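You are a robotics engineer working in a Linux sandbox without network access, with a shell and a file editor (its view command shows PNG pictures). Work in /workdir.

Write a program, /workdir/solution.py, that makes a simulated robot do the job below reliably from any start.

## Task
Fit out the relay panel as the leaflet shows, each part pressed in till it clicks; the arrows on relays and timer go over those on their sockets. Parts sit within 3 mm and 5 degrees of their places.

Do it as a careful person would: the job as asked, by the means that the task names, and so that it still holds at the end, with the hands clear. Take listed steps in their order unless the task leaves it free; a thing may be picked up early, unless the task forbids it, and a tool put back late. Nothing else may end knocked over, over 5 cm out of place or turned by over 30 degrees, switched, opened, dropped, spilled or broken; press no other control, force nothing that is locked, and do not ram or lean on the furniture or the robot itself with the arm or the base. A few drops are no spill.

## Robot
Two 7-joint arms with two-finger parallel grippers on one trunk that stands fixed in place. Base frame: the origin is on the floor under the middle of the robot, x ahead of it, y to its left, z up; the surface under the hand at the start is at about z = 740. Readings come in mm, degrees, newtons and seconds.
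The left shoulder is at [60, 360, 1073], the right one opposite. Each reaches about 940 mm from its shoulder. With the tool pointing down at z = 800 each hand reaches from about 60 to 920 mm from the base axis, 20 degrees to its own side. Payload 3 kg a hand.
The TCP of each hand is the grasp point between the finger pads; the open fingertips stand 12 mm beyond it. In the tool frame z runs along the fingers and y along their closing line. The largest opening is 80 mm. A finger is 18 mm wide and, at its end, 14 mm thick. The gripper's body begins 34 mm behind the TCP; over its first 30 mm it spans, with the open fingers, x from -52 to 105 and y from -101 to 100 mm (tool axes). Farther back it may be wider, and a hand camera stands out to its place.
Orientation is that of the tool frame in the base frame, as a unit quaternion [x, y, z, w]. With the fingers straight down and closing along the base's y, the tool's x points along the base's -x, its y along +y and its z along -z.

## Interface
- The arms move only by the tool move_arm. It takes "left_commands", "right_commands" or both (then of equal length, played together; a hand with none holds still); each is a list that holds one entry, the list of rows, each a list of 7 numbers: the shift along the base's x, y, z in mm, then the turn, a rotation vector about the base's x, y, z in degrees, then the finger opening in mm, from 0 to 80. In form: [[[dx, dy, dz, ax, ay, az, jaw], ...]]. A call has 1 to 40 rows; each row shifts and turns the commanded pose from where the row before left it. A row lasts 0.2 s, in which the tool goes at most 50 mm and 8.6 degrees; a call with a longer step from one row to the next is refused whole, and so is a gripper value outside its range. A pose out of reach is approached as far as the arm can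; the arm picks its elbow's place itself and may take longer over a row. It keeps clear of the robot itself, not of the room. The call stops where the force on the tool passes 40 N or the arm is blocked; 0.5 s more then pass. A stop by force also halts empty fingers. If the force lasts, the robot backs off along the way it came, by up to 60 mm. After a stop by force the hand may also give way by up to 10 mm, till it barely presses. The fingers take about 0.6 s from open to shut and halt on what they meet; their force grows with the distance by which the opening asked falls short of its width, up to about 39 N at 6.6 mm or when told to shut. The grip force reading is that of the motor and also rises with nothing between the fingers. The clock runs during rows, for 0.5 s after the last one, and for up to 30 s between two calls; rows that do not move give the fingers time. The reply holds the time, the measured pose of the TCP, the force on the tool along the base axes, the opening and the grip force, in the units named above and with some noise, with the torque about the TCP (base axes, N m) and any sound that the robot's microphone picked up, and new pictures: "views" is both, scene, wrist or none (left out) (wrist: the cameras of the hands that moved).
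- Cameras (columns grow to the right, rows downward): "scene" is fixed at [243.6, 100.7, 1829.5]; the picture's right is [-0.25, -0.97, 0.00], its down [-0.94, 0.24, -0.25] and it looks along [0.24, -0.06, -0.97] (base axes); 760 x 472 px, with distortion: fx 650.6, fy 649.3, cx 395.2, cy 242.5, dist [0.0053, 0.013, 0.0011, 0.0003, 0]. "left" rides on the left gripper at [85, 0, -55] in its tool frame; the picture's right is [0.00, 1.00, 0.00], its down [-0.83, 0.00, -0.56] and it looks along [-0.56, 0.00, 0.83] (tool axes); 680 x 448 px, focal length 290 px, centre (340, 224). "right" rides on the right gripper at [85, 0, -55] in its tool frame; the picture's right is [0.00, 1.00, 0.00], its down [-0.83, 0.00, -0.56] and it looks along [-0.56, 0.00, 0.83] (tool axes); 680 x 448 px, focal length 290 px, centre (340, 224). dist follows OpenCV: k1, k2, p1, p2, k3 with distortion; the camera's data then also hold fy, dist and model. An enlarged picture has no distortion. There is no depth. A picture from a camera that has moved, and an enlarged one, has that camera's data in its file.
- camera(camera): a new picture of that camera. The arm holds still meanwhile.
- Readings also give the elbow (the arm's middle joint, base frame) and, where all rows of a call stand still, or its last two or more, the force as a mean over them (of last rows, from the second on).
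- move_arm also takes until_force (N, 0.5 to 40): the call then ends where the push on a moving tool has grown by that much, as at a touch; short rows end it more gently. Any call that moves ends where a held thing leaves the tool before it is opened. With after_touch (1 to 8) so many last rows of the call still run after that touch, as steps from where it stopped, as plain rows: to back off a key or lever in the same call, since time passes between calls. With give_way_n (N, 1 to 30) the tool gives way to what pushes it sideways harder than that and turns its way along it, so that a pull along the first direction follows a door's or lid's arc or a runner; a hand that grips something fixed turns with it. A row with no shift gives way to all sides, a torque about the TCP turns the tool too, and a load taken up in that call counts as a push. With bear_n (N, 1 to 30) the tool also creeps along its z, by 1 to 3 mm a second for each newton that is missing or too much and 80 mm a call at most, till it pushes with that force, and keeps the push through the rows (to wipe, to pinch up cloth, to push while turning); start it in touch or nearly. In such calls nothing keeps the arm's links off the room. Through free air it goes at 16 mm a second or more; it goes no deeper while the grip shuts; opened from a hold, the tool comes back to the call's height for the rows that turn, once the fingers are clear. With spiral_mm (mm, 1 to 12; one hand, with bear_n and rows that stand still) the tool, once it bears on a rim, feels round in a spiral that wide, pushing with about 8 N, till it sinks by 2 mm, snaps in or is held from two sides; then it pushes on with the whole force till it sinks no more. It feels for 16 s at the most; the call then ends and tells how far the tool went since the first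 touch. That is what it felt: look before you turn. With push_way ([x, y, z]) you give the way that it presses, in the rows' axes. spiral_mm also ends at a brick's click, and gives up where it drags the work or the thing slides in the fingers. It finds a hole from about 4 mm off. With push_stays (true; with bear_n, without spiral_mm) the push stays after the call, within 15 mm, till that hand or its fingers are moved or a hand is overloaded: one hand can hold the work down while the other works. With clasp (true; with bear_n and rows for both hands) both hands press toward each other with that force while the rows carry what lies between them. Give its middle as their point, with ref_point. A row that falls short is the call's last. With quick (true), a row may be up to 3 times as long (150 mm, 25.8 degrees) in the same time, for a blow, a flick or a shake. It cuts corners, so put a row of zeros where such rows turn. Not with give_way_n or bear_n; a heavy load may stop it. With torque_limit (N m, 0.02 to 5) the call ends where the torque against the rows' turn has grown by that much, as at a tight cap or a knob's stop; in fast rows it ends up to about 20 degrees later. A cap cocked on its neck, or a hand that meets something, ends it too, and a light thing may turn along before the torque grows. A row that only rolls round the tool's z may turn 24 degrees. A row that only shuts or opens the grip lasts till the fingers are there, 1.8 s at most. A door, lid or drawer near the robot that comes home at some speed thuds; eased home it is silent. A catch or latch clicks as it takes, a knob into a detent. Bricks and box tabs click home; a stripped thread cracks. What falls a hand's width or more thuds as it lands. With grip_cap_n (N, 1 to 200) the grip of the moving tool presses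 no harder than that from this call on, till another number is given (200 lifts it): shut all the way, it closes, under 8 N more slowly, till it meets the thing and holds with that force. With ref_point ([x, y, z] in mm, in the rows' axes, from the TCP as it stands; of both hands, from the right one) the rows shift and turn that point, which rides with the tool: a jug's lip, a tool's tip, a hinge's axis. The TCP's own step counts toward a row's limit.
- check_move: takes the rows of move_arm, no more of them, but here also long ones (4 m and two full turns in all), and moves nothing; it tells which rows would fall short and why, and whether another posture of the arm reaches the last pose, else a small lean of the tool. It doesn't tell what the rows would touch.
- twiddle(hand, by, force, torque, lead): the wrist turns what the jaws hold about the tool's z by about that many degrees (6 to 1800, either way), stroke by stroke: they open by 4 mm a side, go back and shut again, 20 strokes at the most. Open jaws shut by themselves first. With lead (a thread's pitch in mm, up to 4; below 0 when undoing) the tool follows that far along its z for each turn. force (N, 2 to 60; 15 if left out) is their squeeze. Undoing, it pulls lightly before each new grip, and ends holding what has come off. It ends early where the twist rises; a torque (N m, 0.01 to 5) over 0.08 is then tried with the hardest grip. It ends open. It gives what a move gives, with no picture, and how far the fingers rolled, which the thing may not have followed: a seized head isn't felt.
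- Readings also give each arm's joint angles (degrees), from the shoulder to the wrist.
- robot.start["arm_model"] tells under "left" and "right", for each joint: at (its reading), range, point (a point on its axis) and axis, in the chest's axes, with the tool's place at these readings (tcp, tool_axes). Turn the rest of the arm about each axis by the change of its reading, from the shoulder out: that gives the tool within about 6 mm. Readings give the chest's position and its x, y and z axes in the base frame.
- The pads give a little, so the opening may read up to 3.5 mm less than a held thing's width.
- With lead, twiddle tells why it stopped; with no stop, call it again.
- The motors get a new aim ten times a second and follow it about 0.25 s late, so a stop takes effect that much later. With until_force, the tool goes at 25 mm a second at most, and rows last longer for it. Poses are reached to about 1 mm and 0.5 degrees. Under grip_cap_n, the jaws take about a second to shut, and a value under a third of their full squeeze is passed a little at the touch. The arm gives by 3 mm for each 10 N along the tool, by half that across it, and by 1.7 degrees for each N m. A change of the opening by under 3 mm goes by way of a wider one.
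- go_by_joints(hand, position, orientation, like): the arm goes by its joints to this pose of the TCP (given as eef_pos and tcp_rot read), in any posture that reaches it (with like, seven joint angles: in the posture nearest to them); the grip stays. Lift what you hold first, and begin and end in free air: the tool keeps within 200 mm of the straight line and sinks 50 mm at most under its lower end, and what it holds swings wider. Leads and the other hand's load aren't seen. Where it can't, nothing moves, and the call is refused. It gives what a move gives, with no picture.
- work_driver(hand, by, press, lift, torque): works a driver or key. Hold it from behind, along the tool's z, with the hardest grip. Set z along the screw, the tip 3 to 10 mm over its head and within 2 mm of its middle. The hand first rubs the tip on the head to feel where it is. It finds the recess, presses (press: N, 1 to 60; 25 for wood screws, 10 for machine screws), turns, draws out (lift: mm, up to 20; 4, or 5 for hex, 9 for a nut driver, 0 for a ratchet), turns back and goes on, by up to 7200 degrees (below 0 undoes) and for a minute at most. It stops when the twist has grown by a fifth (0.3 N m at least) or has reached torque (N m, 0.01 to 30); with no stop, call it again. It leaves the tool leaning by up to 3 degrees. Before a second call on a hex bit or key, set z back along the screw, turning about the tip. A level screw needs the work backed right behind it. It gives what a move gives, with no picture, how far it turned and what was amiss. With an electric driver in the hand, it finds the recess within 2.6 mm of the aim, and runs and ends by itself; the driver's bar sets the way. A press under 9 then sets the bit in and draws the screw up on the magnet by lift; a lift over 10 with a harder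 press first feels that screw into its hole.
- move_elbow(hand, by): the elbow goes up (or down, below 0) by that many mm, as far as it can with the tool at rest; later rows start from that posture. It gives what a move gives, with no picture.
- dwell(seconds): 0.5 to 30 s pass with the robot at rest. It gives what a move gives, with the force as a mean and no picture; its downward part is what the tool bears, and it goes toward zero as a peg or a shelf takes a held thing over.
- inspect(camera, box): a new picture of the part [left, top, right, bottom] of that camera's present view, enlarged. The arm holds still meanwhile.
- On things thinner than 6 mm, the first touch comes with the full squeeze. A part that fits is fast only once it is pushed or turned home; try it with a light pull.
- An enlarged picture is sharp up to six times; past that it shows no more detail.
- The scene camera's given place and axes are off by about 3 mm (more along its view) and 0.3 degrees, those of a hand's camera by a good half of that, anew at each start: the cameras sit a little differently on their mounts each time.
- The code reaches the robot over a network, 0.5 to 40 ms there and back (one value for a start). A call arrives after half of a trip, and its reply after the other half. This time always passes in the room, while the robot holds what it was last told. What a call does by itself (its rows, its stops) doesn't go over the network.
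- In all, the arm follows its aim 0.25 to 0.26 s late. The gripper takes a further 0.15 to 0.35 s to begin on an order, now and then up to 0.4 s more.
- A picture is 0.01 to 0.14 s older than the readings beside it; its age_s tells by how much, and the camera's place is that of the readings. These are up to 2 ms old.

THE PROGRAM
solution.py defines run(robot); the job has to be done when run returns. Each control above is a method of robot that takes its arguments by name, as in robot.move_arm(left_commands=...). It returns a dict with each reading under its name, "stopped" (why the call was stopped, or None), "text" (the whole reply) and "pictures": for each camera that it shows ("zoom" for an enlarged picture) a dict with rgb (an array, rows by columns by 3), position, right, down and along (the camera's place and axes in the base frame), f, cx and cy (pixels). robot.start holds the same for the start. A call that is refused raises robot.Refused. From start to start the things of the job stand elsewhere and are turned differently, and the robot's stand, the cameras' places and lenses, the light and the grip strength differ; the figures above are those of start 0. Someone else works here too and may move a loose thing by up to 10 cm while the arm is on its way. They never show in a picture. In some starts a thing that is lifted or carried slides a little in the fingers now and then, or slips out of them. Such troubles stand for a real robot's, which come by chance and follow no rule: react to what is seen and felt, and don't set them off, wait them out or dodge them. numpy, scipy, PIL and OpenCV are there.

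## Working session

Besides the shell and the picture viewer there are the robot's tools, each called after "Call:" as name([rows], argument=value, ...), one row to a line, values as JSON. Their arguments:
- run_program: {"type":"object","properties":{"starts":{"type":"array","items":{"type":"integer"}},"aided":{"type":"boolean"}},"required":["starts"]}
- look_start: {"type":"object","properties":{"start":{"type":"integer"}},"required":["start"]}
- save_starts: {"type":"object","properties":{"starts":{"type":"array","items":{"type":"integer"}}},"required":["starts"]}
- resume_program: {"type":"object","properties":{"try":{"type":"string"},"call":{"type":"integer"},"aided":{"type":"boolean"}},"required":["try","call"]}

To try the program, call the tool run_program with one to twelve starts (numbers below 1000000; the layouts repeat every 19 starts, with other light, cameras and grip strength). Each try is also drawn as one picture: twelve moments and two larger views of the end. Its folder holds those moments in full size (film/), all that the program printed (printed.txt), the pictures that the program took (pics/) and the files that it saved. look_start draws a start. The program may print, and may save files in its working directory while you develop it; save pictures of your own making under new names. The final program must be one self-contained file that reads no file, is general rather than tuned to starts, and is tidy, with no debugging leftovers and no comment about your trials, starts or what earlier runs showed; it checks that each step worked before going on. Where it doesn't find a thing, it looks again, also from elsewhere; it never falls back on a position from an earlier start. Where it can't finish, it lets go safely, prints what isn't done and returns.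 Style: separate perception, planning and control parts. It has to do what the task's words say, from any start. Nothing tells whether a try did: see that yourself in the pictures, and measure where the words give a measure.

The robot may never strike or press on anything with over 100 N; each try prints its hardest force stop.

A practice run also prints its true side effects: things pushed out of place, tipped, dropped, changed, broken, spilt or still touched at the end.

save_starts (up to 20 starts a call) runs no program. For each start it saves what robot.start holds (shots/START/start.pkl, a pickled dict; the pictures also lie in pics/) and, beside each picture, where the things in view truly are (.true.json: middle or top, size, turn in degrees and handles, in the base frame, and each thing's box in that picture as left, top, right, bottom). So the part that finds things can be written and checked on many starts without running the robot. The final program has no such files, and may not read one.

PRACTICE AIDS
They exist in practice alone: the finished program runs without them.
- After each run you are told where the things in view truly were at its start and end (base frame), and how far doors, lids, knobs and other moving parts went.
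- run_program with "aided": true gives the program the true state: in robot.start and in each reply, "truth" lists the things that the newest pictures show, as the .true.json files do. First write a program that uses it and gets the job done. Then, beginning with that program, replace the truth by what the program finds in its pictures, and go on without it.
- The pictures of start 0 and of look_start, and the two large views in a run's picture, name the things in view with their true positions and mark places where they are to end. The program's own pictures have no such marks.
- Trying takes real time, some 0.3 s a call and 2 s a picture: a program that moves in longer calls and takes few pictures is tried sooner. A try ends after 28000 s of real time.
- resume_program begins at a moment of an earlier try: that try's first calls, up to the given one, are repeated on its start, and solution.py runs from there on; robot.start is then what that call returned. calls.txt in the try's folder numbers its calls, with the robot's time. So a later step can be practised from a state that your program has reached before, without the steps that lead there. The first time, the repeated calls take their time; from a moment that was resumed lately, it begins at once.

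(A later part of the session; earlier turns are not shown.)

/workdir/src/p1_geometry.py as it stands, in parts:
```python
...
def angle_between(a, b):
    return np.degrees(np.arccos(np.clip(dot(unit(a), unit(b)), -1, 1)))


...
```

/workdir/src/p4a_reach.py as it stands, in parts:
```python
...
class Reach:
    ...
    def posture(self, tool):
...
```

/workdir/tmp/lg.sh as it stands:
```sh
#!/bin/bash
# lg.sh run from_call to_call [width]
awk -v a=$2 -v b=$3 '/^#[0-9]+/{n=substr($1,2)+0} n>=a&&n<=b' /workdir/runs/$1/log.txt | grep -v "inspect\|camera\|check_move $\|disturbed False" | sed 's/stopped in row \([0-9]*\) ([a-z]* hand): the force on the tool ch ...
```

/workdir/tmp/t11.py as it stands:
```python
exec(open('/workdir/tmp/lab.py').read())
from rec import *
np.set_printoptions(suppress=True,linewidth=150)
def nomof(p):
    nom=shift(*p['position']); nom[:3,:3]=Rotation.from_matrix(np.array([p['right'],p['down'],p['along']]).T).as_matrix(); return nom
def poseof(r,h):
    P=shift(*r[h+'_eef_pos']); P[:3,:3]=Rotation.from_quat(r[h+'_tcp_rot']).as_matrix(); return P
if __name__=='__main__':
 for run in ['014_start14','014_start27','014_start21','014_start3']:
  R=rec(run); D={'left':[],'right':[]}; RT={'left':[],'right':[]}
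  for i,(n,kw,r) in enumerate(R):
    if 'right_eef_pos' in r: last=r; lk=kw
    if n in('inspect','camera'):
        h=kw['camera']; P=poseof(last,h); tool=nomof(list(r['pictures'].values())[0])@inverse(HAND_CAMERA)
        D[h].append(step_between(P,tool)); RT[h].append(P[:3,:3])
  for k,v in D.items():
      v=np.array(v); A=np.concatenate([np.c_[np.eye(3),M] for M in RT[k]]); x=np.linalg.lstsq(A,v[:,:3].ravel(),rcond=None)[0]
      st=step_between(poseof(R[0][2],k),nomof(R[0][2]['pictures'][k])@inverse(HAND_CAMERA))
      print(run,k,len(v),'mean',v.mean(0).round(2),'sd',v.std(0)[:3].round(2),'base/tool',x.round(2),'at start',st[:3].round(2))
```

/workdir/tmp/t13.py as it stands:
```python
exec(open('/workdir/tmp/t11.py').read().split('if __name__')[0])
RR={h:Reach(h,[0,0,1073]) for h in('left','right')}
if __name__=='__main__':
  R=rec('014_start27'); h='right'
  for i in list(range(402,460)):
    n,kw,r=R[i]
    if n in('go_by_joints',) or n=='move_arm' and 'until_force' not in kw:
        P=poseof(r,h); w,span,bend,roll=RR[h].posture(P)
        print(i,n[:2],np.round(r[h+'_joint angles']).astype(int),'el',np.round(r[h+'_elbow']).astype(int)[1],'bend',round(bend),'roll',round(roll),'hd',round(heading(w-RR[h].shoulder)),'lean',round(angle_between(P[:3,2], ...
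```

```bash
cd /workdir; tmp/lg.sh 015_start0 104 114 260; echo; tmp/lg.sh 015_start3 473 477 200; python3 - <<'E'
exec(open('/workdir/tmp/t13.py').read().split("if __name__=='__main__':\n  R=")[0])
for run,a,b in [('015_start0',105,112),('015_start3',472,478),('015_start25',496,502),('015_start20',719,727)]:
  R=rec(run); print(run)
  for i in range(a,b):
    n,kw,r=R[i]
    if n in('go_by_joints','move_arm') and 'refused' not in r:
        h=kw.get('hand') or ('left' if 'left_commands' in kw else 'right')
        P=poseof(r,h); A=RR[h].posture(P)
        print(i,n[:2],h[0],P[:3,3],np.round(r[h+'_joint angles']).astype(int),'span',round(A.span),'bend',round(A.bend),'roll',round(A.roll),'lean',round(angle_between(P[:3,2],-Z)),(r['stopped'] or '')[:80])
print(R[726][2]['text'][:500])
E
```

```text
#104 t184 l n9 d[-44.5, 125.0, 138.0] uf0 -> [445.0, 265.1, 962.6] F[-0.9, -0.5, 0.2] w29.5 
#105 t186 l n9 d[-44.5, 125.0, 138.0] uf0 -> [401.0, 389.6, 1099.8] F[-0.7, 0.6, 0.6] w29.5 
> study fuse@[355.7, 315.1, 755.1]y-10.8t17.7
#107 t189 r n9 d[-19.2, 228.2, -66.5] uf0 -> [380.0, -161.3, 1033.8] F[0.3, 0.1, 0.3] w80.1 
#108 t192 r n9 d[-19.2, 228.2, -66.5] uf0 -> [360.5, 66.5, 967.3] F[0.5, -0.1, -0.7] w80.1 
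#109 joints r -> [361.4, 66.4, 966.8] [48.8, 4.2, 6.0, 129.6, -0.4, 47.8, 0.4] None
#110 t195 r n9 d[-19.2, 228.2, -66.5] uf0 -> [344.7, 255.3, 912.9] F[-0.2, 0.8, -0.1] w80.1  right hand out of reach, approached as far as the arm can: row 7 (row 7: the arm would mee
#111 t196 r n4 d[-2.4, 39.3, -12.4] uf0 -> [344.8, 255.1, 913.2] F[-0.1, 0.4, 0.5] w80.1  right hand out of reach, approached as far as the arm can: row 1 (row 1: the arm would mee
! study the arm fell short
! choose the arm fell short
PRINT back fuse: the arm fell short
> empty_hand
#112 t197 r n3 d[0.0, 0.0, 0.0] uf0 -> [344.7, 255.1, 913.2] F[1.0, 0.3, -0.2] w80.1 
> look_round [355.7, 315.1, 755.1]
#113 t198 r n9 d[83.9, -26.7, 110.1] uf0 -> [344.7, 255.1, 913.2] F[0.4, 0.7, 0.3] w80.1  right hand out of reach, approached as far as the arm can: row 1 (row 1: the arm would mee
#114 t199 r n9 d[84.0, -26.7, 110.1] uf0 -> [344.7, 255.1, 913.2] F[-0.5, 0.2, 0.4] w80.1  right hand out of reach, approached as far as the arm can: row 1 (row 1: the arm would mee
! look_round the arm fell short
! fill the arm fell short
PRINT Given up: the arm fell short
> empty_hand

#473 t724 l n1 d[0.0, 0.0, 2.1] uf0 -> [634.2, -176.5, 823.9] F[-0.1, -0.9, 0.0] w80.1 
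#474 t726 l n8 d[-74.5, 36.0, 75.6] uf0 -> [560.1, -140.3, 899.5] F[-0.7, -0.2, -0.4] w80.1 
#476 t728 l n8 d[-177.9, -129.4, 0.0] uf0 -> [418.2, -244.3, 899.2] F[-0.5, -0.1, -0.2] w80.1  left hand out of reach, approached as far as the arm can: row 6 (row 6: the arm would meet
#477 t729 l n4 d[-36.3, -25.6, 0.5] uf0 -> [417.6, -244.9, 899.3] F[0.4, 0.2, -0.3] w80.1  left hand out of reach, approached as far as the arm can: row 1 (row 1: the arm would meet
! study the arm fell short
! choose the arm fell short
PRINT orange plug X2: the arm fell short
> empty_hand
015_start0
105 mo l [ 401.   389.6 1099.8] [ -1 -39  -3 150  -2  68  -3] span 345 bend 68 roll -5 lean 0 
107 mo r [ 380.  -161.3 1033.8] [ 24 -28   8 152   4  56   1] span 336 bend 56 roll 5 lean 1 
108 mo r [360.5  66.5 967.3] [ 34   4  21 130  -3  48   2] span 451 bend 48 roll 1 lean 1 
109 go r [361.4  66.4 966.8] [ 49   4   6 130   0  48   0] span 451 bend 48 roll 0 lean 1 
110 mo r [344.7 255.3 912.9] [59 34  8 94 -6 55 -9] span 600 bend 55 roll -12 lean 2 
111 mo r [344.8 255.1 913.2] [59 34  8 94 -6 55 -9] span 599 bend 54 roll -12 lean 2 
015_start3
472 mo l [ 634.5 -176.2  821.8] [ 43  64   0  54   0  62 -47] span 699 bend 62 roll -47 lean 0 
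473 mo l [ 634.2 -176.5  823.9] [ 43  64   0  54   0  62 -47] span 699 bend 62 roll -47 lean 0 
474 mo l [ 560.1 -140.3  899.5] [ 51  39  -8  88   6  54 -12] span 621 bend 54 roll -9 lean 0 
476 mo l [ 418.2 -244.3  899.2] [63 38 -5 89  4 53  4] span 617 bend 53 roll 6 lean 0 
477 mo l [ 417.6 -244.9  899.3] [63 38 -4 89  4 53  4] span 617 bend 53 roll 6 lean 0 
015_start25
496 mo l [ 400.   391.1 1098.3] [  6 -39 -10 150  -6  69   1] span 344 bend 68 roll -5 lean 0 
497 mo l [ 500.3  130.7 1003.9] [ 22  -4   5 134   1  50   1] span 431 bend 50 roll 2 lean 0 
498 mo l [ 600.7 -128.7  908. ] [33 43 12 80 -9 58 -4] span 642 bend 57 roll -9 lean 0 
500 mo l [ 443.4 -255.5  906.3] [ 48  42  14  82 -11  57  13] span 638 bend 57 roll 7 lean 0 
501 mo l [ 443.6 -255.4  906.5] [ 48  42  14  82 -11  57  13] span 638 bend 57 roll 7 lean 0 
015_start20
720 mo l [583.7 -57.2 849.9] [ 56  39 -19  99  16  45  25] span 582 bend 44 roll 35 lean 0 
721 go l [583.3 -56.8 850.1] [38 37  0 99 -1 44 36] span 581 bend 44 roll 36 lean 1 
722 mo l [ 519.8 -148.3  875.8] [41 37  8 95 -7 48 17] span 597 bend 48 roll 14 lean 0 
723 mo l [ 456.5 -239.2  902.5] [ 45  41  15  84 -12  56  -2] span 631 bend 55 roll -9 lean 0 
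725 mo l [ 441.4 -253.8  905.8] [ 47  42  15  82 -12  58   0] span 638 bend 57 roll -6 lean 0 
726 mo l [ 441.4 -253.5  905.7] [ 47  42  15  82 -12  58   0] span 637 bend 57 roll -6 lean 0 
time: 1278.0
left_eef_pos: [441.4, -253.5, 905.7]
left_tcp_rot: [0.532, 0.847, 0.001, -0.004]
left_wrist_force: [0.4, 0.0, -0.1]
left_ft_torque: [0.0, 0.01, 0.03]
left_width: 79.7
left_gripper_force: 0.0
left_joint angles: [46.8, 42.2, 14.8, 82.2, -11.6, 57.6, -0.1]
left_elbow: [230.5, 146.3, 1252.5]
left hand out of reach, approached as far as the arm can: row 1 (row 1: the arm would meet the other arm; short by 13.0 mm and 1.0 degrees)
right_eef_pos: [399.6, -390.5, 1099.8]
right_tcp_rot: [0.0
```

```bash
cd /workdir; ls; wc -l src/*.py; ls runs | tail -20; cat build.py; cat tmp/hook.py; cat tmp/lg.sh; cat tmp/sub.py
```

```text
__pycache__
build.py
dev.py
devlib.py
pics
runs
shots
solution.py
src
start0
tmp
    17 src/p0_head.py
    80 src/p1_geometry.py
   160 src/p2a_shapes.py
   228 src/p2b_things.py
   128 src/p3a_view.py
   151 src/p3b_search.py
   120 src/p3c_edges.py
    90 src/p3d_find.py
   123 src/p3e_world.py
   125 src/p4a_reach.py
   110 src/p4b_room.py
   196 src/p4c_moves.py
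    46 src/p4d_choice.py
   145 src/p5_control.py
   358 src/p6_job.py
  2077 total
009_start16
009_start17
009_start18
010_start0
010_start3
011_start21
011_start27
012_start21
013_start18
013_start20
014_start14
014_start21
014_start27
014_start3
015_start0
015_start14
015_start20
015_start21
015_start25
015_start3
import glob,sys
parts=[open(f).read().rstrip('\n') for f in sorted(glob.glob('/workdir/src/p*.py'))]
s='\n\n\n'.join(parts)+'\n'
if 'dev' in sys.argv: s+=open('/workdir/tmp/hook.py').read()
open('/workdir/solution.py','w').write(s); compile(s,'solution.py','exec'); print(len(s.splitlines()),'lines')


# ---- dev hook ----
import pickle, time, traceback
_real_run = run
class _Rec:
    def __init__(s, robot):
        s.r, s.start, s.Refused = robot, robot.start, robot.Refused
        s.f = open('rec.pkl', 'wb'); s.n = 0; s.log = open('log.txt', 'w', buffering=1); s.dump('start', {}, robot.start); s.truth = {}
    def dump(s, name, kw, reply):
        r = dict(reply)
        r['pictures'] = {k: {**p, 'rgb': cv2.imencode('.png', np.asarray(p['rgb']))[1]} for k, p in (reply.get('pictures') or {}).items()}
        pickle.dump((name, kw, r), s.f); s.f.flush()
    def __getattr__(s, name):
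        def call(**kw):
            s.n += 1
            try: r = getattr(s.r, name)(**kw)
            except s.Refused as e:
                s.dump(name, kw, {'refused': str(e)}); print(f'#{s.n} REFUSED', e, file=s.log); raise
            s.dump(name, kw, r)
            if name == 'move_arm':
                h = 'left' if 'left_commands' in kw else 'right'; rows = np.array(kw[h + '_commands'][0])
                extra = [l[:90] for l in r['text'].split('\n') if l.startswith('heard') or 'reach' in l or 'leant' in l]
                print(f"#{s.n} t{r['time']:.0f} {h[0]} n{len(rows)} d{np.round(rows.sum(0)[:3],1).tolist()} uf{kw.get('until_force',0):.0f} -> {r[h+'_eef_pos']} F{r[h+'_wrist_force']} w{r[h+'_width']}", (r['stopped'] or '')[:95], *extra, file=s.log)
            elif name == 'go_by_joints': h = kw['hand']; print(f"#{s.n} joints {h[0]} -> {r[h+'_eef_pos']} {r[h+'_joint angles']} {r['stopped']}", file=s.log)
            else: print(f'#{s.n} {name}', r['text'][:150] if name == 'check_move' and 'short' in r['text'] else '', file=s.log)
            return r
        return call
def _fmt(v):
    if isinstance(v, Sighting): return f'S({_fmt(v.thing)} c{v.colours:.2f} e{v.edges:.2f})'
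    if isinstance(v, Thing): return f'{v.kind.name}@{_fmt(v.pose)}'
    if isinstance(v, Move): return f'Move({_fmt(v.part)} {v.side} grasp{np.round(v.grasp[:3,3],1).tolist()} lean{angle_between(v.grasp[:3,2],-Z):.1f} w{v.width} gap{v.gap:.1f} sk{v.skew:.0f} rel{v.release} -> {_fmt(v.goal)} {v.slot and v.slot.name} c{v.cost:.1f})'
    if isinstance(v, Slot): return v.name
    if isinstance(v, np.ndarray) and v.shape == (4, 4): return f'{np.round(v[:3,3],1).tolist()}y{heading(v[:3,0]):.1f}t{angle_between(v[:3,2],Z):.1f}'
    if isinstance(v, np.ndarray): return str(np.round(v, 1).tolist())
    if isinstance(v, (float, np.floating)): return f'{v:.2f}'
    if isinstance(v, tuple): return '(' + ', '.join(map(_fmt, v)) + ')'
    if isinstance(v, (bool, np.bool_, str, type(None))): return str(v)
    if isinstance(v, list) and v and isinstance(v[0], Sighting): return ' '.join(map(_fmt, v))
    return '.'
def _trace(log):
    def wrap(f, name, pre, post=None):
        def g(*a, **k):
            if pre: print('>', name, *[_fmt(x) for x in a[1:]], file=log)
            t = time.time()
            try: r = f(*a, **k)
            except Trouble as e: print('!', name, e, file=log); raise
            if r is not None or post: print('<', name, _fmt(r), post(*a) if post else '', f'[{time.time()-t:.1f}s]', file=log)
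            return r
        return g
    for n in 'survey look_round calibrate study choose choose_for_held pick let_go put_down press_in confirm empty_hand fill'.split(): setattr(Job, n, wrap(getattr(Job, n), n, True))
    World.refit_panel = wrap(World.refit_panel, 'refit_panel', False, lambda w, *a: _fmt(w.panel))
    World.update = wrap(World.update, 'update', False, lambda w, *a: ' | '.join(_fmt(t) for t in w.things))
    for n in ('disturbed',): setattr(World, n, wrap(getattr(World, n), n, False))
    World.in_slot = wrap(World.in_slot, 'in_slot', False, lambda w, s, slot, *a: _fmt(s) + ' seat ' + _fmt(w.panel.pose @ slot.seat))
    G = globals()
    G['fit_in_hand'] = wrap(G['fit_in_hand'], 'fit_in_hand', False, lambda v, k, p: 'from ' + _fmt(p))
    G['fit_mount'] = wrap(G['fit_mount'], 'fit_mount', False)
    G['examine'] = wrap(G['examine'], 'examine', False)
    G['find'] = wrap(G['find'], 'find', False)
    _refine = G['refine']
    def refine2(evidence, pose, reach=3.0, freedom=None):
        r = _refine(evidence, pose, reach, freedom)
        if freedom is ON_TABLE: print('< hover', _fmt(r), 'from', _fmt(pose), file=log)
        return r
    G['refine'] = refine2
def run(robot):
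    cv2.setNumThreads(1)
    r = _Rec(robot); _trace(r.log); t = time.time()
    import builtins
    G = globals(); lines = []
    def quiet(*a, **k):
        if 'file' in k: return builtins.print(*a, **k)
        builtins.print('PRINT', *a, file=r.log)
        if not str(a[0]).endswith(': home') and lines.count(a[0]) < 2: builtins.print(f'#{r.n}', *a)
        lines.append(a[0])
    G['print'] = quiet
    _real_run(r); builtins.print('real', round(time.time() - t), 'cpu', round(time.process_time()))
#!/bin/bash
# lg.sh run from_call to_call [width]
awk -v a=$2 -v b=$3 '/^#[0-9]+/{n=substr($1,2)+0} n>=a&&n<=b' /workdir/runs/$1/log.txt | grep -v "inspect\|camera\|check_move $\|disturbed False" | sed 's/stopped in row \([0-9]*\) ([a-z]* hand): the force on the tool changed.*the comma/STOP\1/' | cut -c1-${4:-190}
def sub(f,a,b,n=1):
    f='/workdir/src/'+f if '/' not in f else f
    s=open(f).read(); assert a in s,(f,a); assert n==0 or s.count(a)==n,(f,a,s.count(a)); open(f,'w').write(s.replace(a,b))
```

```bash
cd /workdir; cat src/p0_head.py src/p1_geometry.py src/p2a_shapes.py src/p2b_things.py
```

```text
"""Fits out the relay panel: fuses, cover, relays, timer and plugs, in the leaflet's order.

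Lengths are in mm, angles in degrees, forces in newtons. A pose is a 4 x 4 matrix.
The parts of this file: geometry, models of the things, perception, planning, control, the job.
"""
import contextlib
import functools
import itertools
from dataclasses import dataclass, field

import cv2
import numpy as np
from scipy.spatial.transform import Rotation


class Trouble(Exception):
    """A step did not work out."""
# ======================================================================================
# Geometry
# ======================================================================================

X, Y, Z = np.eye(3)


def shift(x=0.0, y=0.0, z=0.0):
    pose = np.eye(4)
    pose[:3, 3] = x, y, z
    return pose


def turn(axis, degrees=1.0):
    """The pose turned by the rotation vector axis * degrees."""
    pose = np.eye(4)
    pose[:3, :3] = Rotation.from_rotvec(np.multiply(axis, degrees), degrees=True).as_matrix()
    return pose


def inverse(pose):
    return np.linalg.inv(pose)


def carry(pose, points):
    return np.asarray(points) @ pose[:3, :3].T + pose[:3, 3]


def unit(vectors):
    return vectors / (np.linalg.norm(vectors, axis=-1, keepdims=True) + 1e-12)


def dot(a, b):
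    return np.sum(a * b, axis=-1)


def angle_between(a, b):
    return np.degrees(np.arccos(np.clip(dot(unit(a), unit(b)), -1, 1)))


def wrap(degrees):
    return (degrees + 180.0) % 360.0 - 180.0


def heading(vector):
    return np.degrees(np.arctan2(vector[1], vector[0]))


def step_between(a, b):
    """Shift and rotation vector, in base axes, that take pose a to pose b."""
    rotation = Rotation.from_matrix(b[:3, :3] @ a[:3, :3].T)
    return np.r_[b[:3, 3] - a[:3, 3], rotation.as_rotvec(degrees=True)]


def stepped(pose, step):
    """The pose shifted, and turned about its own origin, by a step in base axes."""
    result = turn(step[3:]) @ pose
    result[:3, 3] = pose[:3, 3] + step[:3]
    return result


def gap_between(a, b):
    """Distance and angle between two poses."""
    step = step_between(a, b)
    return np.linalg.norm(step[:3]), np.linalg.norm(step[3:])


def placed(pose, position):
    return shift(*(position - pose[:3, 3])) @ pose


def levelled(pose):
    """The pose turned the least way that makes one of its axes vertical."""
    k = np.argmax(np.abs(pose[2, :3]))
    up = pose[:3, k] * np.sign(pose[2, k])
    return stepped(pose, np.r_[0, 0, 0, unit(np.cross(up, Z)) * angle_between(up, Z)])


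def grid(*ranges):
    return np.stack(np.meshgrid(*ranges, indexing="ij"), -1).reshape(-1, len(ranges))
# ======================================================================================
# Models: solids, their edges and their colours
# ======================================================================================

LABELS = UNKNOWN, MAT, WOOD, BROWN, DARK, GREY, WHITE, RED, ORANGE, AMBER, BLUE, GREEN = range(12)


def paint(scores, other=-0.4):
    """How much each colour label speaks for or against a surface."""
    scores = {UNKNOWN: 0.0, MAT: -1.0, WOOD: -1.0, **scores}
    return np.array([scores.get(label, other) for label in LABELS], np.float32)


def rectangle(half_x, half_y, radius=0.0):
    """Outline, anticlockwise, with rounded corners."""
    arc = np.radians([0, 30, 60, 90] if radius else [45])
    signs = [(1, 1), (-1, 1), (-1, -1), (1, -1)]
    return np.array([[sx * (half_x - radius) + radius * np.cos(a + k * np.pi / 2),
                      sy * (half_y - radius) + radius * np.sin(a + k * np.pi / 2)]
                     for k, (sx, sy) in enumerate(signs) for a in arc])


def circle(radius, sides=24):
    angles = np.arange(sides) * 2 * np.pi / sides
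    return radius * np.c_[np.cos(angles), np.sin(angles)] / np.cos(np.pi / sides) ** 0.5


def keyed(half_x, half_y, chamfer):
    """Outline of a plug's nose or header: a rectangle with its two front corners cut off."""
    side = [[half_x - chamfer, -half_y], [half_x, chamfer - half_y], [half_x, half_y]]
    return np.r_[side, np.multiply(side[::-1], [-1, 1])]


class Prism:
    """A convex outline drawn out along the z of its frame; of no height, it is a printed mark."""

    def __init__(self, outline, heights, frame=np.eye(4), colour=None):
        self.outline, self.heights, self.frame, self.colour = outline, heights, frame, colour
        count = len(outline)
        following = np.roll(np.arange(count), -1)
        bottom, top = (carry(frame, np.c_[outline, np.full(count, z)]) for z in heights)
        up = np.tile(frame[:3, 2], (count, 1))
        sides = unit(np.cross(top[following] - top, up))
        self.solid = heights[1] > heights[0]
        self.corners = np.r_[bottom, top]
        self.middle = self.corners.mean(axis=0)
        self.radius = np.linalg.norm(self.corners - self.middle, axis=1).max()
        self.normals = np.r_[sides, up[:1], -up[:1]]
        self.offsets = np.sum(self.normals * np.r_[top, top[:1], bottom[:1]], axis=1)
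        # An edge is its start, its end, and the normals of the faces to its left and right.
        self.edges = np.stack([top, top[following], up, sides if self.solid else up], 1)
        if self.solid:
            self.edges = np.r_[self.edges,
                               np.stack([bottom, bottom[following], sides, -up], 1),
                               np.stack([bottom, top, np.roll(sides, 1, 0), sides], 1)]

    def holds(self, points, margin=0.0):
        return np.all(points @ self.normals.T < self.offsets + margin, axis=-1)

    def patches(self, spacing):
        """Points spread over the surface, each with its normal scaled by the area it stands for."""
        def spread(low, high, least=1):
            count = max(least, round((high - low) / spacing))
            return low + (np.arange(count) + 0.5) * (high - low) / count

        low, high = self.heights
        cap = grid(*map(spread, self.outline.min(axis=0), self.outline.max(axis=0)))
        cap = cap[self.holds(carry(self.frame, np.c_[cap, np.full(len(cap), high)]), 0.01)]
        area = cv2.contourArea(self.outline.astype(np.float32)) / len(cap) * self.frame[:3, 2]
        points, normals = [np.c_[cap, np.full(len(cap), high)]], [np.tile(area, (len(cap), 1))]
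        if self.solid:
            ring = np.r_[self.outline, self.outline[:1]]
            way = np.r_[0, np.cumsum(np.linalg.norm(np.diff(ring, axis=0), axis=1))]
            along, z = grid(spread(0, way[-1], 8), spread(low, high)).T
            points += [np.c_[cap, np.full(len(cap), low)],
                       np.c_[np.interp(along, way, ring[:, 0]), np.interp(along, way, ring[:, 1]), z]]
            normals += [-normals[0],
                        self.normals[np.searchsorted(way, along) - 1] * way[-1] * (high - low) / len(z)]
        return carry(self.frame, np.concatenate(points)), np.concatenate(normals)


def block(x, y, z, colour=None):
    """A box from its ranges along the three axes."""
    return Prism(rectangle(np.ptp(x) / 2, np.ptp(y) / 2), z, shift(np.mean(x), np.mean(y)), colour)


def centred(half_x, half_y, z, x=0.0, y=0.0, colour=None):
    return Prism(rectangle(half_x, half_y), z, shift(x, y), colour)


def mark(outline, frame, colour=None):
    return Prism(outline, (0.0, 0.0), frame, colour)


class Coat:
    """The coloured patches of the outside of some prisms."""

    def __init__(self, prisms, spacing):
        points, normals, colours = [], [], []
        for prism in prisms:
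            if prism.colour is not None:
                spots, areas = prism.patches(spacing)
                covers = [p for p in prisms if p is not prism and p.colour is not None
                          and (prism.solid and (p.solid or p.heights == (0.0, 0.0)))]
                bare = ~np.any([p.holds(spots + 0.05 * unit(areas), 0.0 if p.solid else 0.1)
                                for p in covers] + [np.zeros(len(spots))], axis=0)
                points.append(spots[bare])
                normals.append(areas[bare])
                colours.append(np.tile(prism.colour, (bare.sum(), 1)))
        self.points, self.normals, self.colours = (
            np.concatenate(values).astype(np.float32) for values in (points, normals, colours))


class Shape:
    """The edges of some prisms, sampled for fitting to pictures."""

    def __init__(self, prisms, spacing):
        self.solids = [prism for prism in prisms if prism.solid]
        edges = np.concatenate([prism.edges for prism in prisms])
        spans = edges[:, 1] - edges[:, 0]
        lengths = np.linalg.norm(spans, axis=1)
        counts = np.maximum(1, np.round(lengths / spacing)).astype(int)
        self.edge = np.repeat(np.arange(len(edges)), counts)
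        fraction = np.concatenate([(np.arange(n) + 0.5) / n for n in counts])
        self.points = edges[self.edge, 0] + fraction[:, None] * spans[self.edge]
        self.tangents = unit(spans)[self.edge]
        self.weights = (lengths / counts / spacing)[self.edge]
        self.left, self.right = edges[self.edge, 2], edges[self.edge, 3]
        fold = np.sum(self.left * self.right, axis=1)
        self.sharp = (fold < 0.75) | (fold > 0.9999)

    def seen_from(self, eye):
        """Which samples show as edges to an eye at this point of the shape's frame."""
        rays = unit(eye - self.points)
        left, right = np.sum(rays * self.left, axis=1), np.sum(rays * self.right, axis=1)
        outline = (left > 0) != (right > 0)
        shown = outline | (self.sharp & (np.minimum(left, right) > 0.15))
        shown[shown] = ~hidden(self.solids, self.points[shown], eye)
        return shown


def passage(solid, origins, directions):
    """Where rays enter and leave a convex solid, as multiples of their directions."""
    slope = solid.normals @ directions.T + 1e-9
    crossing = (solid.offsets[:, None] - solid.normals @ origins.T) / slope
    return (np.where(slope < 0, crossing, -np.inf).max(axis=0),
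            np.where(slope > 0, crossing, np.inf).min(axis=0))


def hidden(solids, points, eye):
    """Which points have a solid between them and the eye."""
    result = np.zeros(len(points), bool)
    rays, distances = unit(points - eye), np.linalg.norm(points - eye, axis=1)
    for solid in solids:
        toward = solid.middle - eye
        near = np.flatnonzero(toward @ toward - (rays @ toward) ** 2 < solid.radius ** 2)
        if len(near):
            enter, leave = passage(solid, eye[None], rays[near])
            result[near] |= np.minimum(leave, distances[near]) - np.maximum(enter, 0) > 0.8
    return result
# ======================================================================================
# Models: the things of the job and the gripper
# ======================================================================================

TABLE = 740.0

PALE = paint({WHITE: 1, GREY: 0.6, DARK: -0.7})
BLACK = paint({DARK: 1, GREY: 0.2, BROWN: 0.2})
METAL = paint({WHITE: 0.7, GREY: 0.7, DARK: 0, BROWN: 0, WOOD: -0.4, MAT: -0.6})
SMOKE = paint({GREY: 1, WHITE: 0.5, DARK: 0.3, BROWN: 0.1, WOOD: -0.6})
PRINT = paint({WHITE: 1, GREY: 0.8, WOOD: -0.3}, other=0.3)
TIMBER = paint({WOOD: 1}, other=0.0)
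BRASS = paint({AMBER: 1, ORANGE: 1, BROWN: 0.5, WOOD: 0.3, RED: 0.1})
RED_BAND = paint({RED: 4, ORANGE: 0, MAT: -2, WOOD: -2}, other=-1.5)
AMBER_CASE = paint({AMBER: 1, ORANGE: 0.4, BROWN: 0.3, WOOD: -0.5, DARK: -0.2, GREY: -0.2})
BLUE_CASE = paint({BLUE: 1})
GREEN_CASE = paint({GREEN: 1})
ORANGE_CASE = paint({ORANGE: 1, AMBER: 0.1, RED: 0.1})

ALONG_X, FACING_FRONT = turn(Y, 90), turn(X, 90)
UPRIGHT = np.eye(4)
HALF_TURNS = [UPRIGHT, turn(Z, 180)]
QUARTER_TURNS = [turn(Z, 90 * k) for k in range(4)]
ANY_FACE_DOWN = [UPRIGHT] + [turn(X, 90) @ quarter for quarter in QUARTER_TURNS] + [turn(X, 180)]


@dataclass
class Hold:
    """A way for the fingers to take a part."""

    across: np.ndarray  # the line along which they close
    width: float
    spots: list  # where the pads may bear, the best first
    setbacks: tuple  # how far behind such a spot the TCP may be, the best first
    cost: float = 0.0


@dataclass(eq=False)
class Kind:
    """What is known of a sort of thing. Arrows and screws face the -y of its frame."""

    name: str
    prisms: list  # as it looks
    key: np.ndarray  # the colour to look for
    grain: float  # spacing of its coloured patches
    bulk: list = None  # the room that it takes
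    rests: list = field(default_factory=lambda: [UPRIGHT])
    lookalikes: list = field(default_factory=lambda: [UPRIGHT])  # turns that keep its outline
    symmetries: list = field(default_factory=lambda: [UPRIGHT])  # turns that change nothing
    holds: list = ()
    entry: float = 0.0  # the way from its first touch to its seat
    flat: bool = False  # other things may lie on it
    yaws: range = range(0, 360, 15)  # the turns to try in a search

    def __post_init__(self):
        self.bulk = self.bulk or [prism for prism in self.prisms if prism.solid]
        self.corners = np.concatenate([solid.corners for solid in self.bulk])
        self.radius = np.linalg.norm(self.corners, axis=1).max()
        self.skin = np.concatenate([self.corners] + [solid.patches(self.grain)[0] for solid in self.bulk])
        self.coat = Coat(self.prisms, self.grain)
        self.shape = Shape(self.prisms, np.clip(self.grain / 4, 1.5, 6.0))
        self.liked = (self.coat.colours > 0).any(axis=0)

    def height_at_rest(self, pose):
        """How far its origin lies above its lowest point."""
        return -np.min(self.corners @ pose[2, :3])


@dataclass(eq=False)
class Thing:
    kind: Kind
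    pose: np.ndarray

    @property
    def position(self):
        return self.pose[:3, 3]

    def top_at(self, places):
        """The height of its upper surface over some places; minus infinity beside it."""
        back = inverse(self.pose)
        origins = carry(back, np.c_[places[:, :2], np.zeros(len(places))])
        tops = np.full(len(places), -np.inf)
        for solid in self.kind.bulk:
            offsets = origins - solid.middle
            near = np.flatnonzero(np.sum(offsets ** 2, axis=1) - (offsets @ back[:3, 2]) ** 2 < solid.radius ** 2)
            enter, leave = passage(solid, origins[near], back[None, :3, 2])
            tops[near] = np.maximum(tops[near], np.where(enter < leave, leave, -np.inf))
        return tops


def arrow(z):
    return mark(np.array([[0, -16.3], [4.1, -11], [-4.1, -11]]), shift(z=z), PALE)


def make_fuse():
    pieces = [(7.05, (-25.4, -14.6), METAL), (6.85, (-14.6, -3.1), PALE), (6.85, (-3.1, 3.1), RED_BAND),
              (6.85, (3.1, 14.6), PALE), (7.05, (14.6, 25.4), METAL)]
    along = [(x, 0, 0) for x in (0, 4, -4, 10, -10, 15, -15, 20, -20)]
    across = [(0, y, 0) for y in (0, 3, -3, 6, -6)]
    return Kind("fuse", [Prism(circle(r), x, ALONG_X, colour) for r, x, colour in pieces], RED_BAND, 4.0,
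                bulk=[Prism(circle(7.1, 12), (-25.5, 25.5), ALONG_X)], symmetries=HALF_TURNS,
                holds=[Hold(Y, 13.7, along, (6.5, 8.5, 10.0)), Hold(X, 51.0, across, (6.5, 10.0))],
                entry=7.0)


def make_cover():
    prisms = [centred(36.9, 51.9, (-25.4, 8.7), colour=SMOKE),
              Prism(rectangle(6.8, 21.9, 2), (8.7, 25.5), colour=3 * BLACK)]
    return Kind("fuse cover", prisms, SMOKE, 12.0, lookalikes=QUARTER_TURNS[:2], symmetries=HALF_TURNS,
                holds=[Hold(X, 13.6, [(0, y, 17) for y in (0, 8, -8)], (5.0, 7.0, 9.0))], entry=6.5)


def make_plug_in(name, colour, foot, top, extras):
    """A relay or the timer: a square case on a black base with eight pins."""
    base = foot + 13.4
    case = [Prism(rectangle(16.9, 16.9, 2), (base + 5.2, top), colour=colour),
            Prism(rectangle(16.8, 16.8, 2), (base, base + 5.2), colour=BLACK)]
    bulk = [centred(17, 17, (base, top)), Prism(circle(10, 8), (foot, base))]
    spots = [(0, 0, top - depth) for depth in (14, 20, 28)]
    holds = [Hold(axis, 34.0, spots, (4.0, 10.0)) for axis in (X, Y)]
    holds.append(Hold(Z, -2 * foot, [(0, 0, 0)], (2.0, 6.0), 6.0))
    return Kind(name, case + [arrow(top)] + extras, colour, 7.0, bulk + [e for e in extras if e.solid],
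                ANY_FACE_DOWN, QUARTER_TURNS + [shift(z=base + top) @ turn(X, 180)], holds=holds, entry=13.5)


def make_plug(name, colour, poles):
    half = 3.8 * poles + 0.85
    places = 7.6 * (np.arange(poles) - (poles - 1) / 2)
    prisms = [centred(half, 7.45, (-5.4, 14.5), colour=colour),
              Prism(keyed(half - 1.8, 4.5, 3.5), (-14.3, -5.4), colour=colour)]
    hole = paint({DARK: 1, GREY: 1, WHITE: 0.3, MAT: 0, WOOD: 0}, other=0.0)
    prisms += [mark(rectangle(2.5, 3, 1), shift(x, 1.5, 14.5), hole) for x in places]
    prisms += [mark(circle(2.4, 12), shift(x, -7.45, 5) @ FACING_FRONT, hole) for x in places]
    turns = [turn(Y, 90 * k) @ half_turn for k in range(4) for half_turn in HALF_TURNS]
    return Kind(name, prisms, colour, 4.5, rests=ANY_FACE_DOWN, lookalikes=turns, entry=9.5,
                holds=[Hold(Y, 15.0, [(0, 0, 6)], (7.0, 9.0, 11.0)),
                       Hold(X, 2 * half, [(0, 0, 6), (0, 0, 2)], (7.0, 9.0, 11.0)),
                       Hold(X, 2 * half, [(0, 0, 3.5)], (14.0, 15.5), 8.0)])


FUSE, COVER = make_fuse(), make_cover()
RELAY = make_plug_in("relay", AMBER_CASE, -31.4, 31.5,
                     [mark(rectangle(12.2, 7.1), shift(0, 3.9, 31.5), PALE)])
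TIMER = make_plug_in("timer", BLUE_CASE, -33.7, 29.5,
                     [mark(circle(11.5), shift(0, 3, 29.5), PALE),
                      Prism(circle(6.5), (29.5, 33.6), shift(0, 3), BLACK)])
GREEN_PLUG = make_plug("green plug", GREEN_CASE, 4)
ORANGE_PLUG = make_plug("orange plug", ORANGE_CASE, 3)


@dataclass(eq=False)
class Slot:
    """Where a part belongs, in the panel's frame."""

    name: str
    kind: Kind
    seat: np.ndarray


LEAFLET_STEPS = [
    [Slot(f"{row} fuse", FUSE, shift(-96, y, 33)) for row, y in [("middle", 0), ("back", 33), ("front", -33)]],
    [Slot("fuse cover", COVER, shift(-96, 0, 39.3))],
    [Slot(f"relay {name}", RELAY, shift(x, y, 47))
     for name, x, y in [("K1", -10, 34), ("K2", 54, 34), ("K3", -10, -34)]],
    [Slot("timer", TIMER, shift(54, -34, 49.3))],
    [Slot("green plug X1", GREEN_PLUG, shift(116, 30, 28.3)),
     Slot("orange plug X2", ORANGE_PLUG, shift(116, -30, 28.3))]]
SLOTS = [slot for step in LEAFLET_STEPS for slot in step]


def make_panel():
    plate = 6.6
    solids = [Prism(rectangle(145, 75, 3), (0, plate), colour=PALE),
              centred(37.7, 52.7, (plate, 12.6), -96, 0, BLACK),
              centred(33.5, 48.4, (12.6, 18.3), -96, 0, BLACK)]
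    details, room = [], []
    for y, side in itertools.product((-33, 0, 33), (-1, 1)):
        details += [centred(4.6, 1.1, (18.3, 36.4), -96 + 20 * side, y + cheek) for cheek in (-9.1, 9.1)]
        details.append(centred(1.1, 4.7, (18.3, 34.6), -96 + 27.6 * side, y))
        room.append(centred(6.8, 10.2, (18.3, 38), -96 + 22 * side, y, BRASS))
    for x, y in itertools.product((-10, 54), (-34, 34)):
        colour, middle = PALE if x > 0 > y else BLACK, shift(x, y)
        solids += [centred(22.8, 28, (plate, 13.9), x, y, colour),
                   Prism(circle(16), (13.9, 27.6), middle, colour)]
        details += [mark(circle(1.8, 8), middle @ turn(Z, 22.5 + 45 * k) @ shift(8.8, 0, 27.6))
                    for k in range(8)]
        details += [mark(rectangle(4, 4.2), middle @ shift(dx, dy, 15.9))
                    for dx in (-16.5, -5.5, 5.5, 16.5) for dy in (-22.6, 22.6)]
        room += [centred(22.8, 5.5, (13.9, 20), x, y + dy, METAL) for dy in (-22.6, 22.6)]
    for y, half, colour in [(30, 16.9, 3 * GREEN_CASE), (-30, 13.1, 3 * ORANGE_CASE)]:
        solids += [centred(half + 5.7, 8.3, (plate, 11.6), 116, y, colour),
                   Prism(keyed(half, 7.2, 4.4), (11.6, 21.6), shift(116, y), colour)]
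        details.append(mark(keyed(half - 1.7, 5.5, 3.6), shift(116, y, 21.6)))
    wires = paint({RED: 1, ORANGE: 1, AMBER: 1, BROWN: 1, DARK: 1})
    room += [centred(8, 56, (plate, 12), x, 0, wires) for x in (-46, 22, 88)]
    return Kind("panel", solids + details, METAL, 12.0, solids + room, lookalikes=HALF_TURNS, flat=True)


def make_board(name, holders):
    return Kind(name, [centred(100, 115, (0, 10), colour=TIMBER)] + holders, TIMBER, 14.0,
                lookalikes=QUARTER_TURNS, flat=True)


PANEL = make_panel()
BOARDS = [
    make_board("fuse board", [centred(4.1, 10.3, (10, 20), x, y) for x in (32, 72) for y in (57, -5, -67)]),
    make_board("relay board",
               [Prism(circle(16.5), (10, 24), shift(x, y)) for x, y in [(-62, 60), (-62, -10), (-62, -78), (8, 50)]]
               + [Prism(rectangle(half, 8.5), (10, 19.5), shift(30, y) @ turn(Z, yaw))
                  for half, y, yaw in [(18.3, -15.5, -9), (14.5, -75.3, 15)]])]
LEAFLET = Kind("leaflet", [Prism(np.array([[-96.5, 0], [96.5, 0], [96.5, 265]]), (-210, 210),
                                 turn(Z, 90) @ turn(X, 90), PRINT)], PRINT, 22.0, yaws=range(-160, -10, 10))


def finger_blocks(opening, closed=None):
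    """Pad, shank and root of both fingers in the tool's frame, and the room they close through."""
    outer, inner = opening / 2, (opening if closed is None else closed) / 2
    return [block((-half, half), sorted([side * (inner + near), side * (outer + far)]), z)
            for side in (1, -1)
            for half, near, far, z in [(9, 0, 14, (-8, 12)), (10, 7, 20, (-15, -8)),
                                       (11, 10, 26, (-36, -15))]]


GRIPPER_BODY = [
    centred(19, 101, (-60, -35)), centred(28, 60, (-105, -35)), centred(26, 101, (-105, -60)),
    block((-52.5, -27), (-16, 16), (-84, -47.5)),
    Prism(np.array([[28, -100], [88, -86], [108, -72], [91, -51.5], [28, -80]]), (-15, 15), turn(X, 90)),
    Prism(circle(85, 12), (-140, -112)), Prism(circle(55, 12), (-270, -140))]
```

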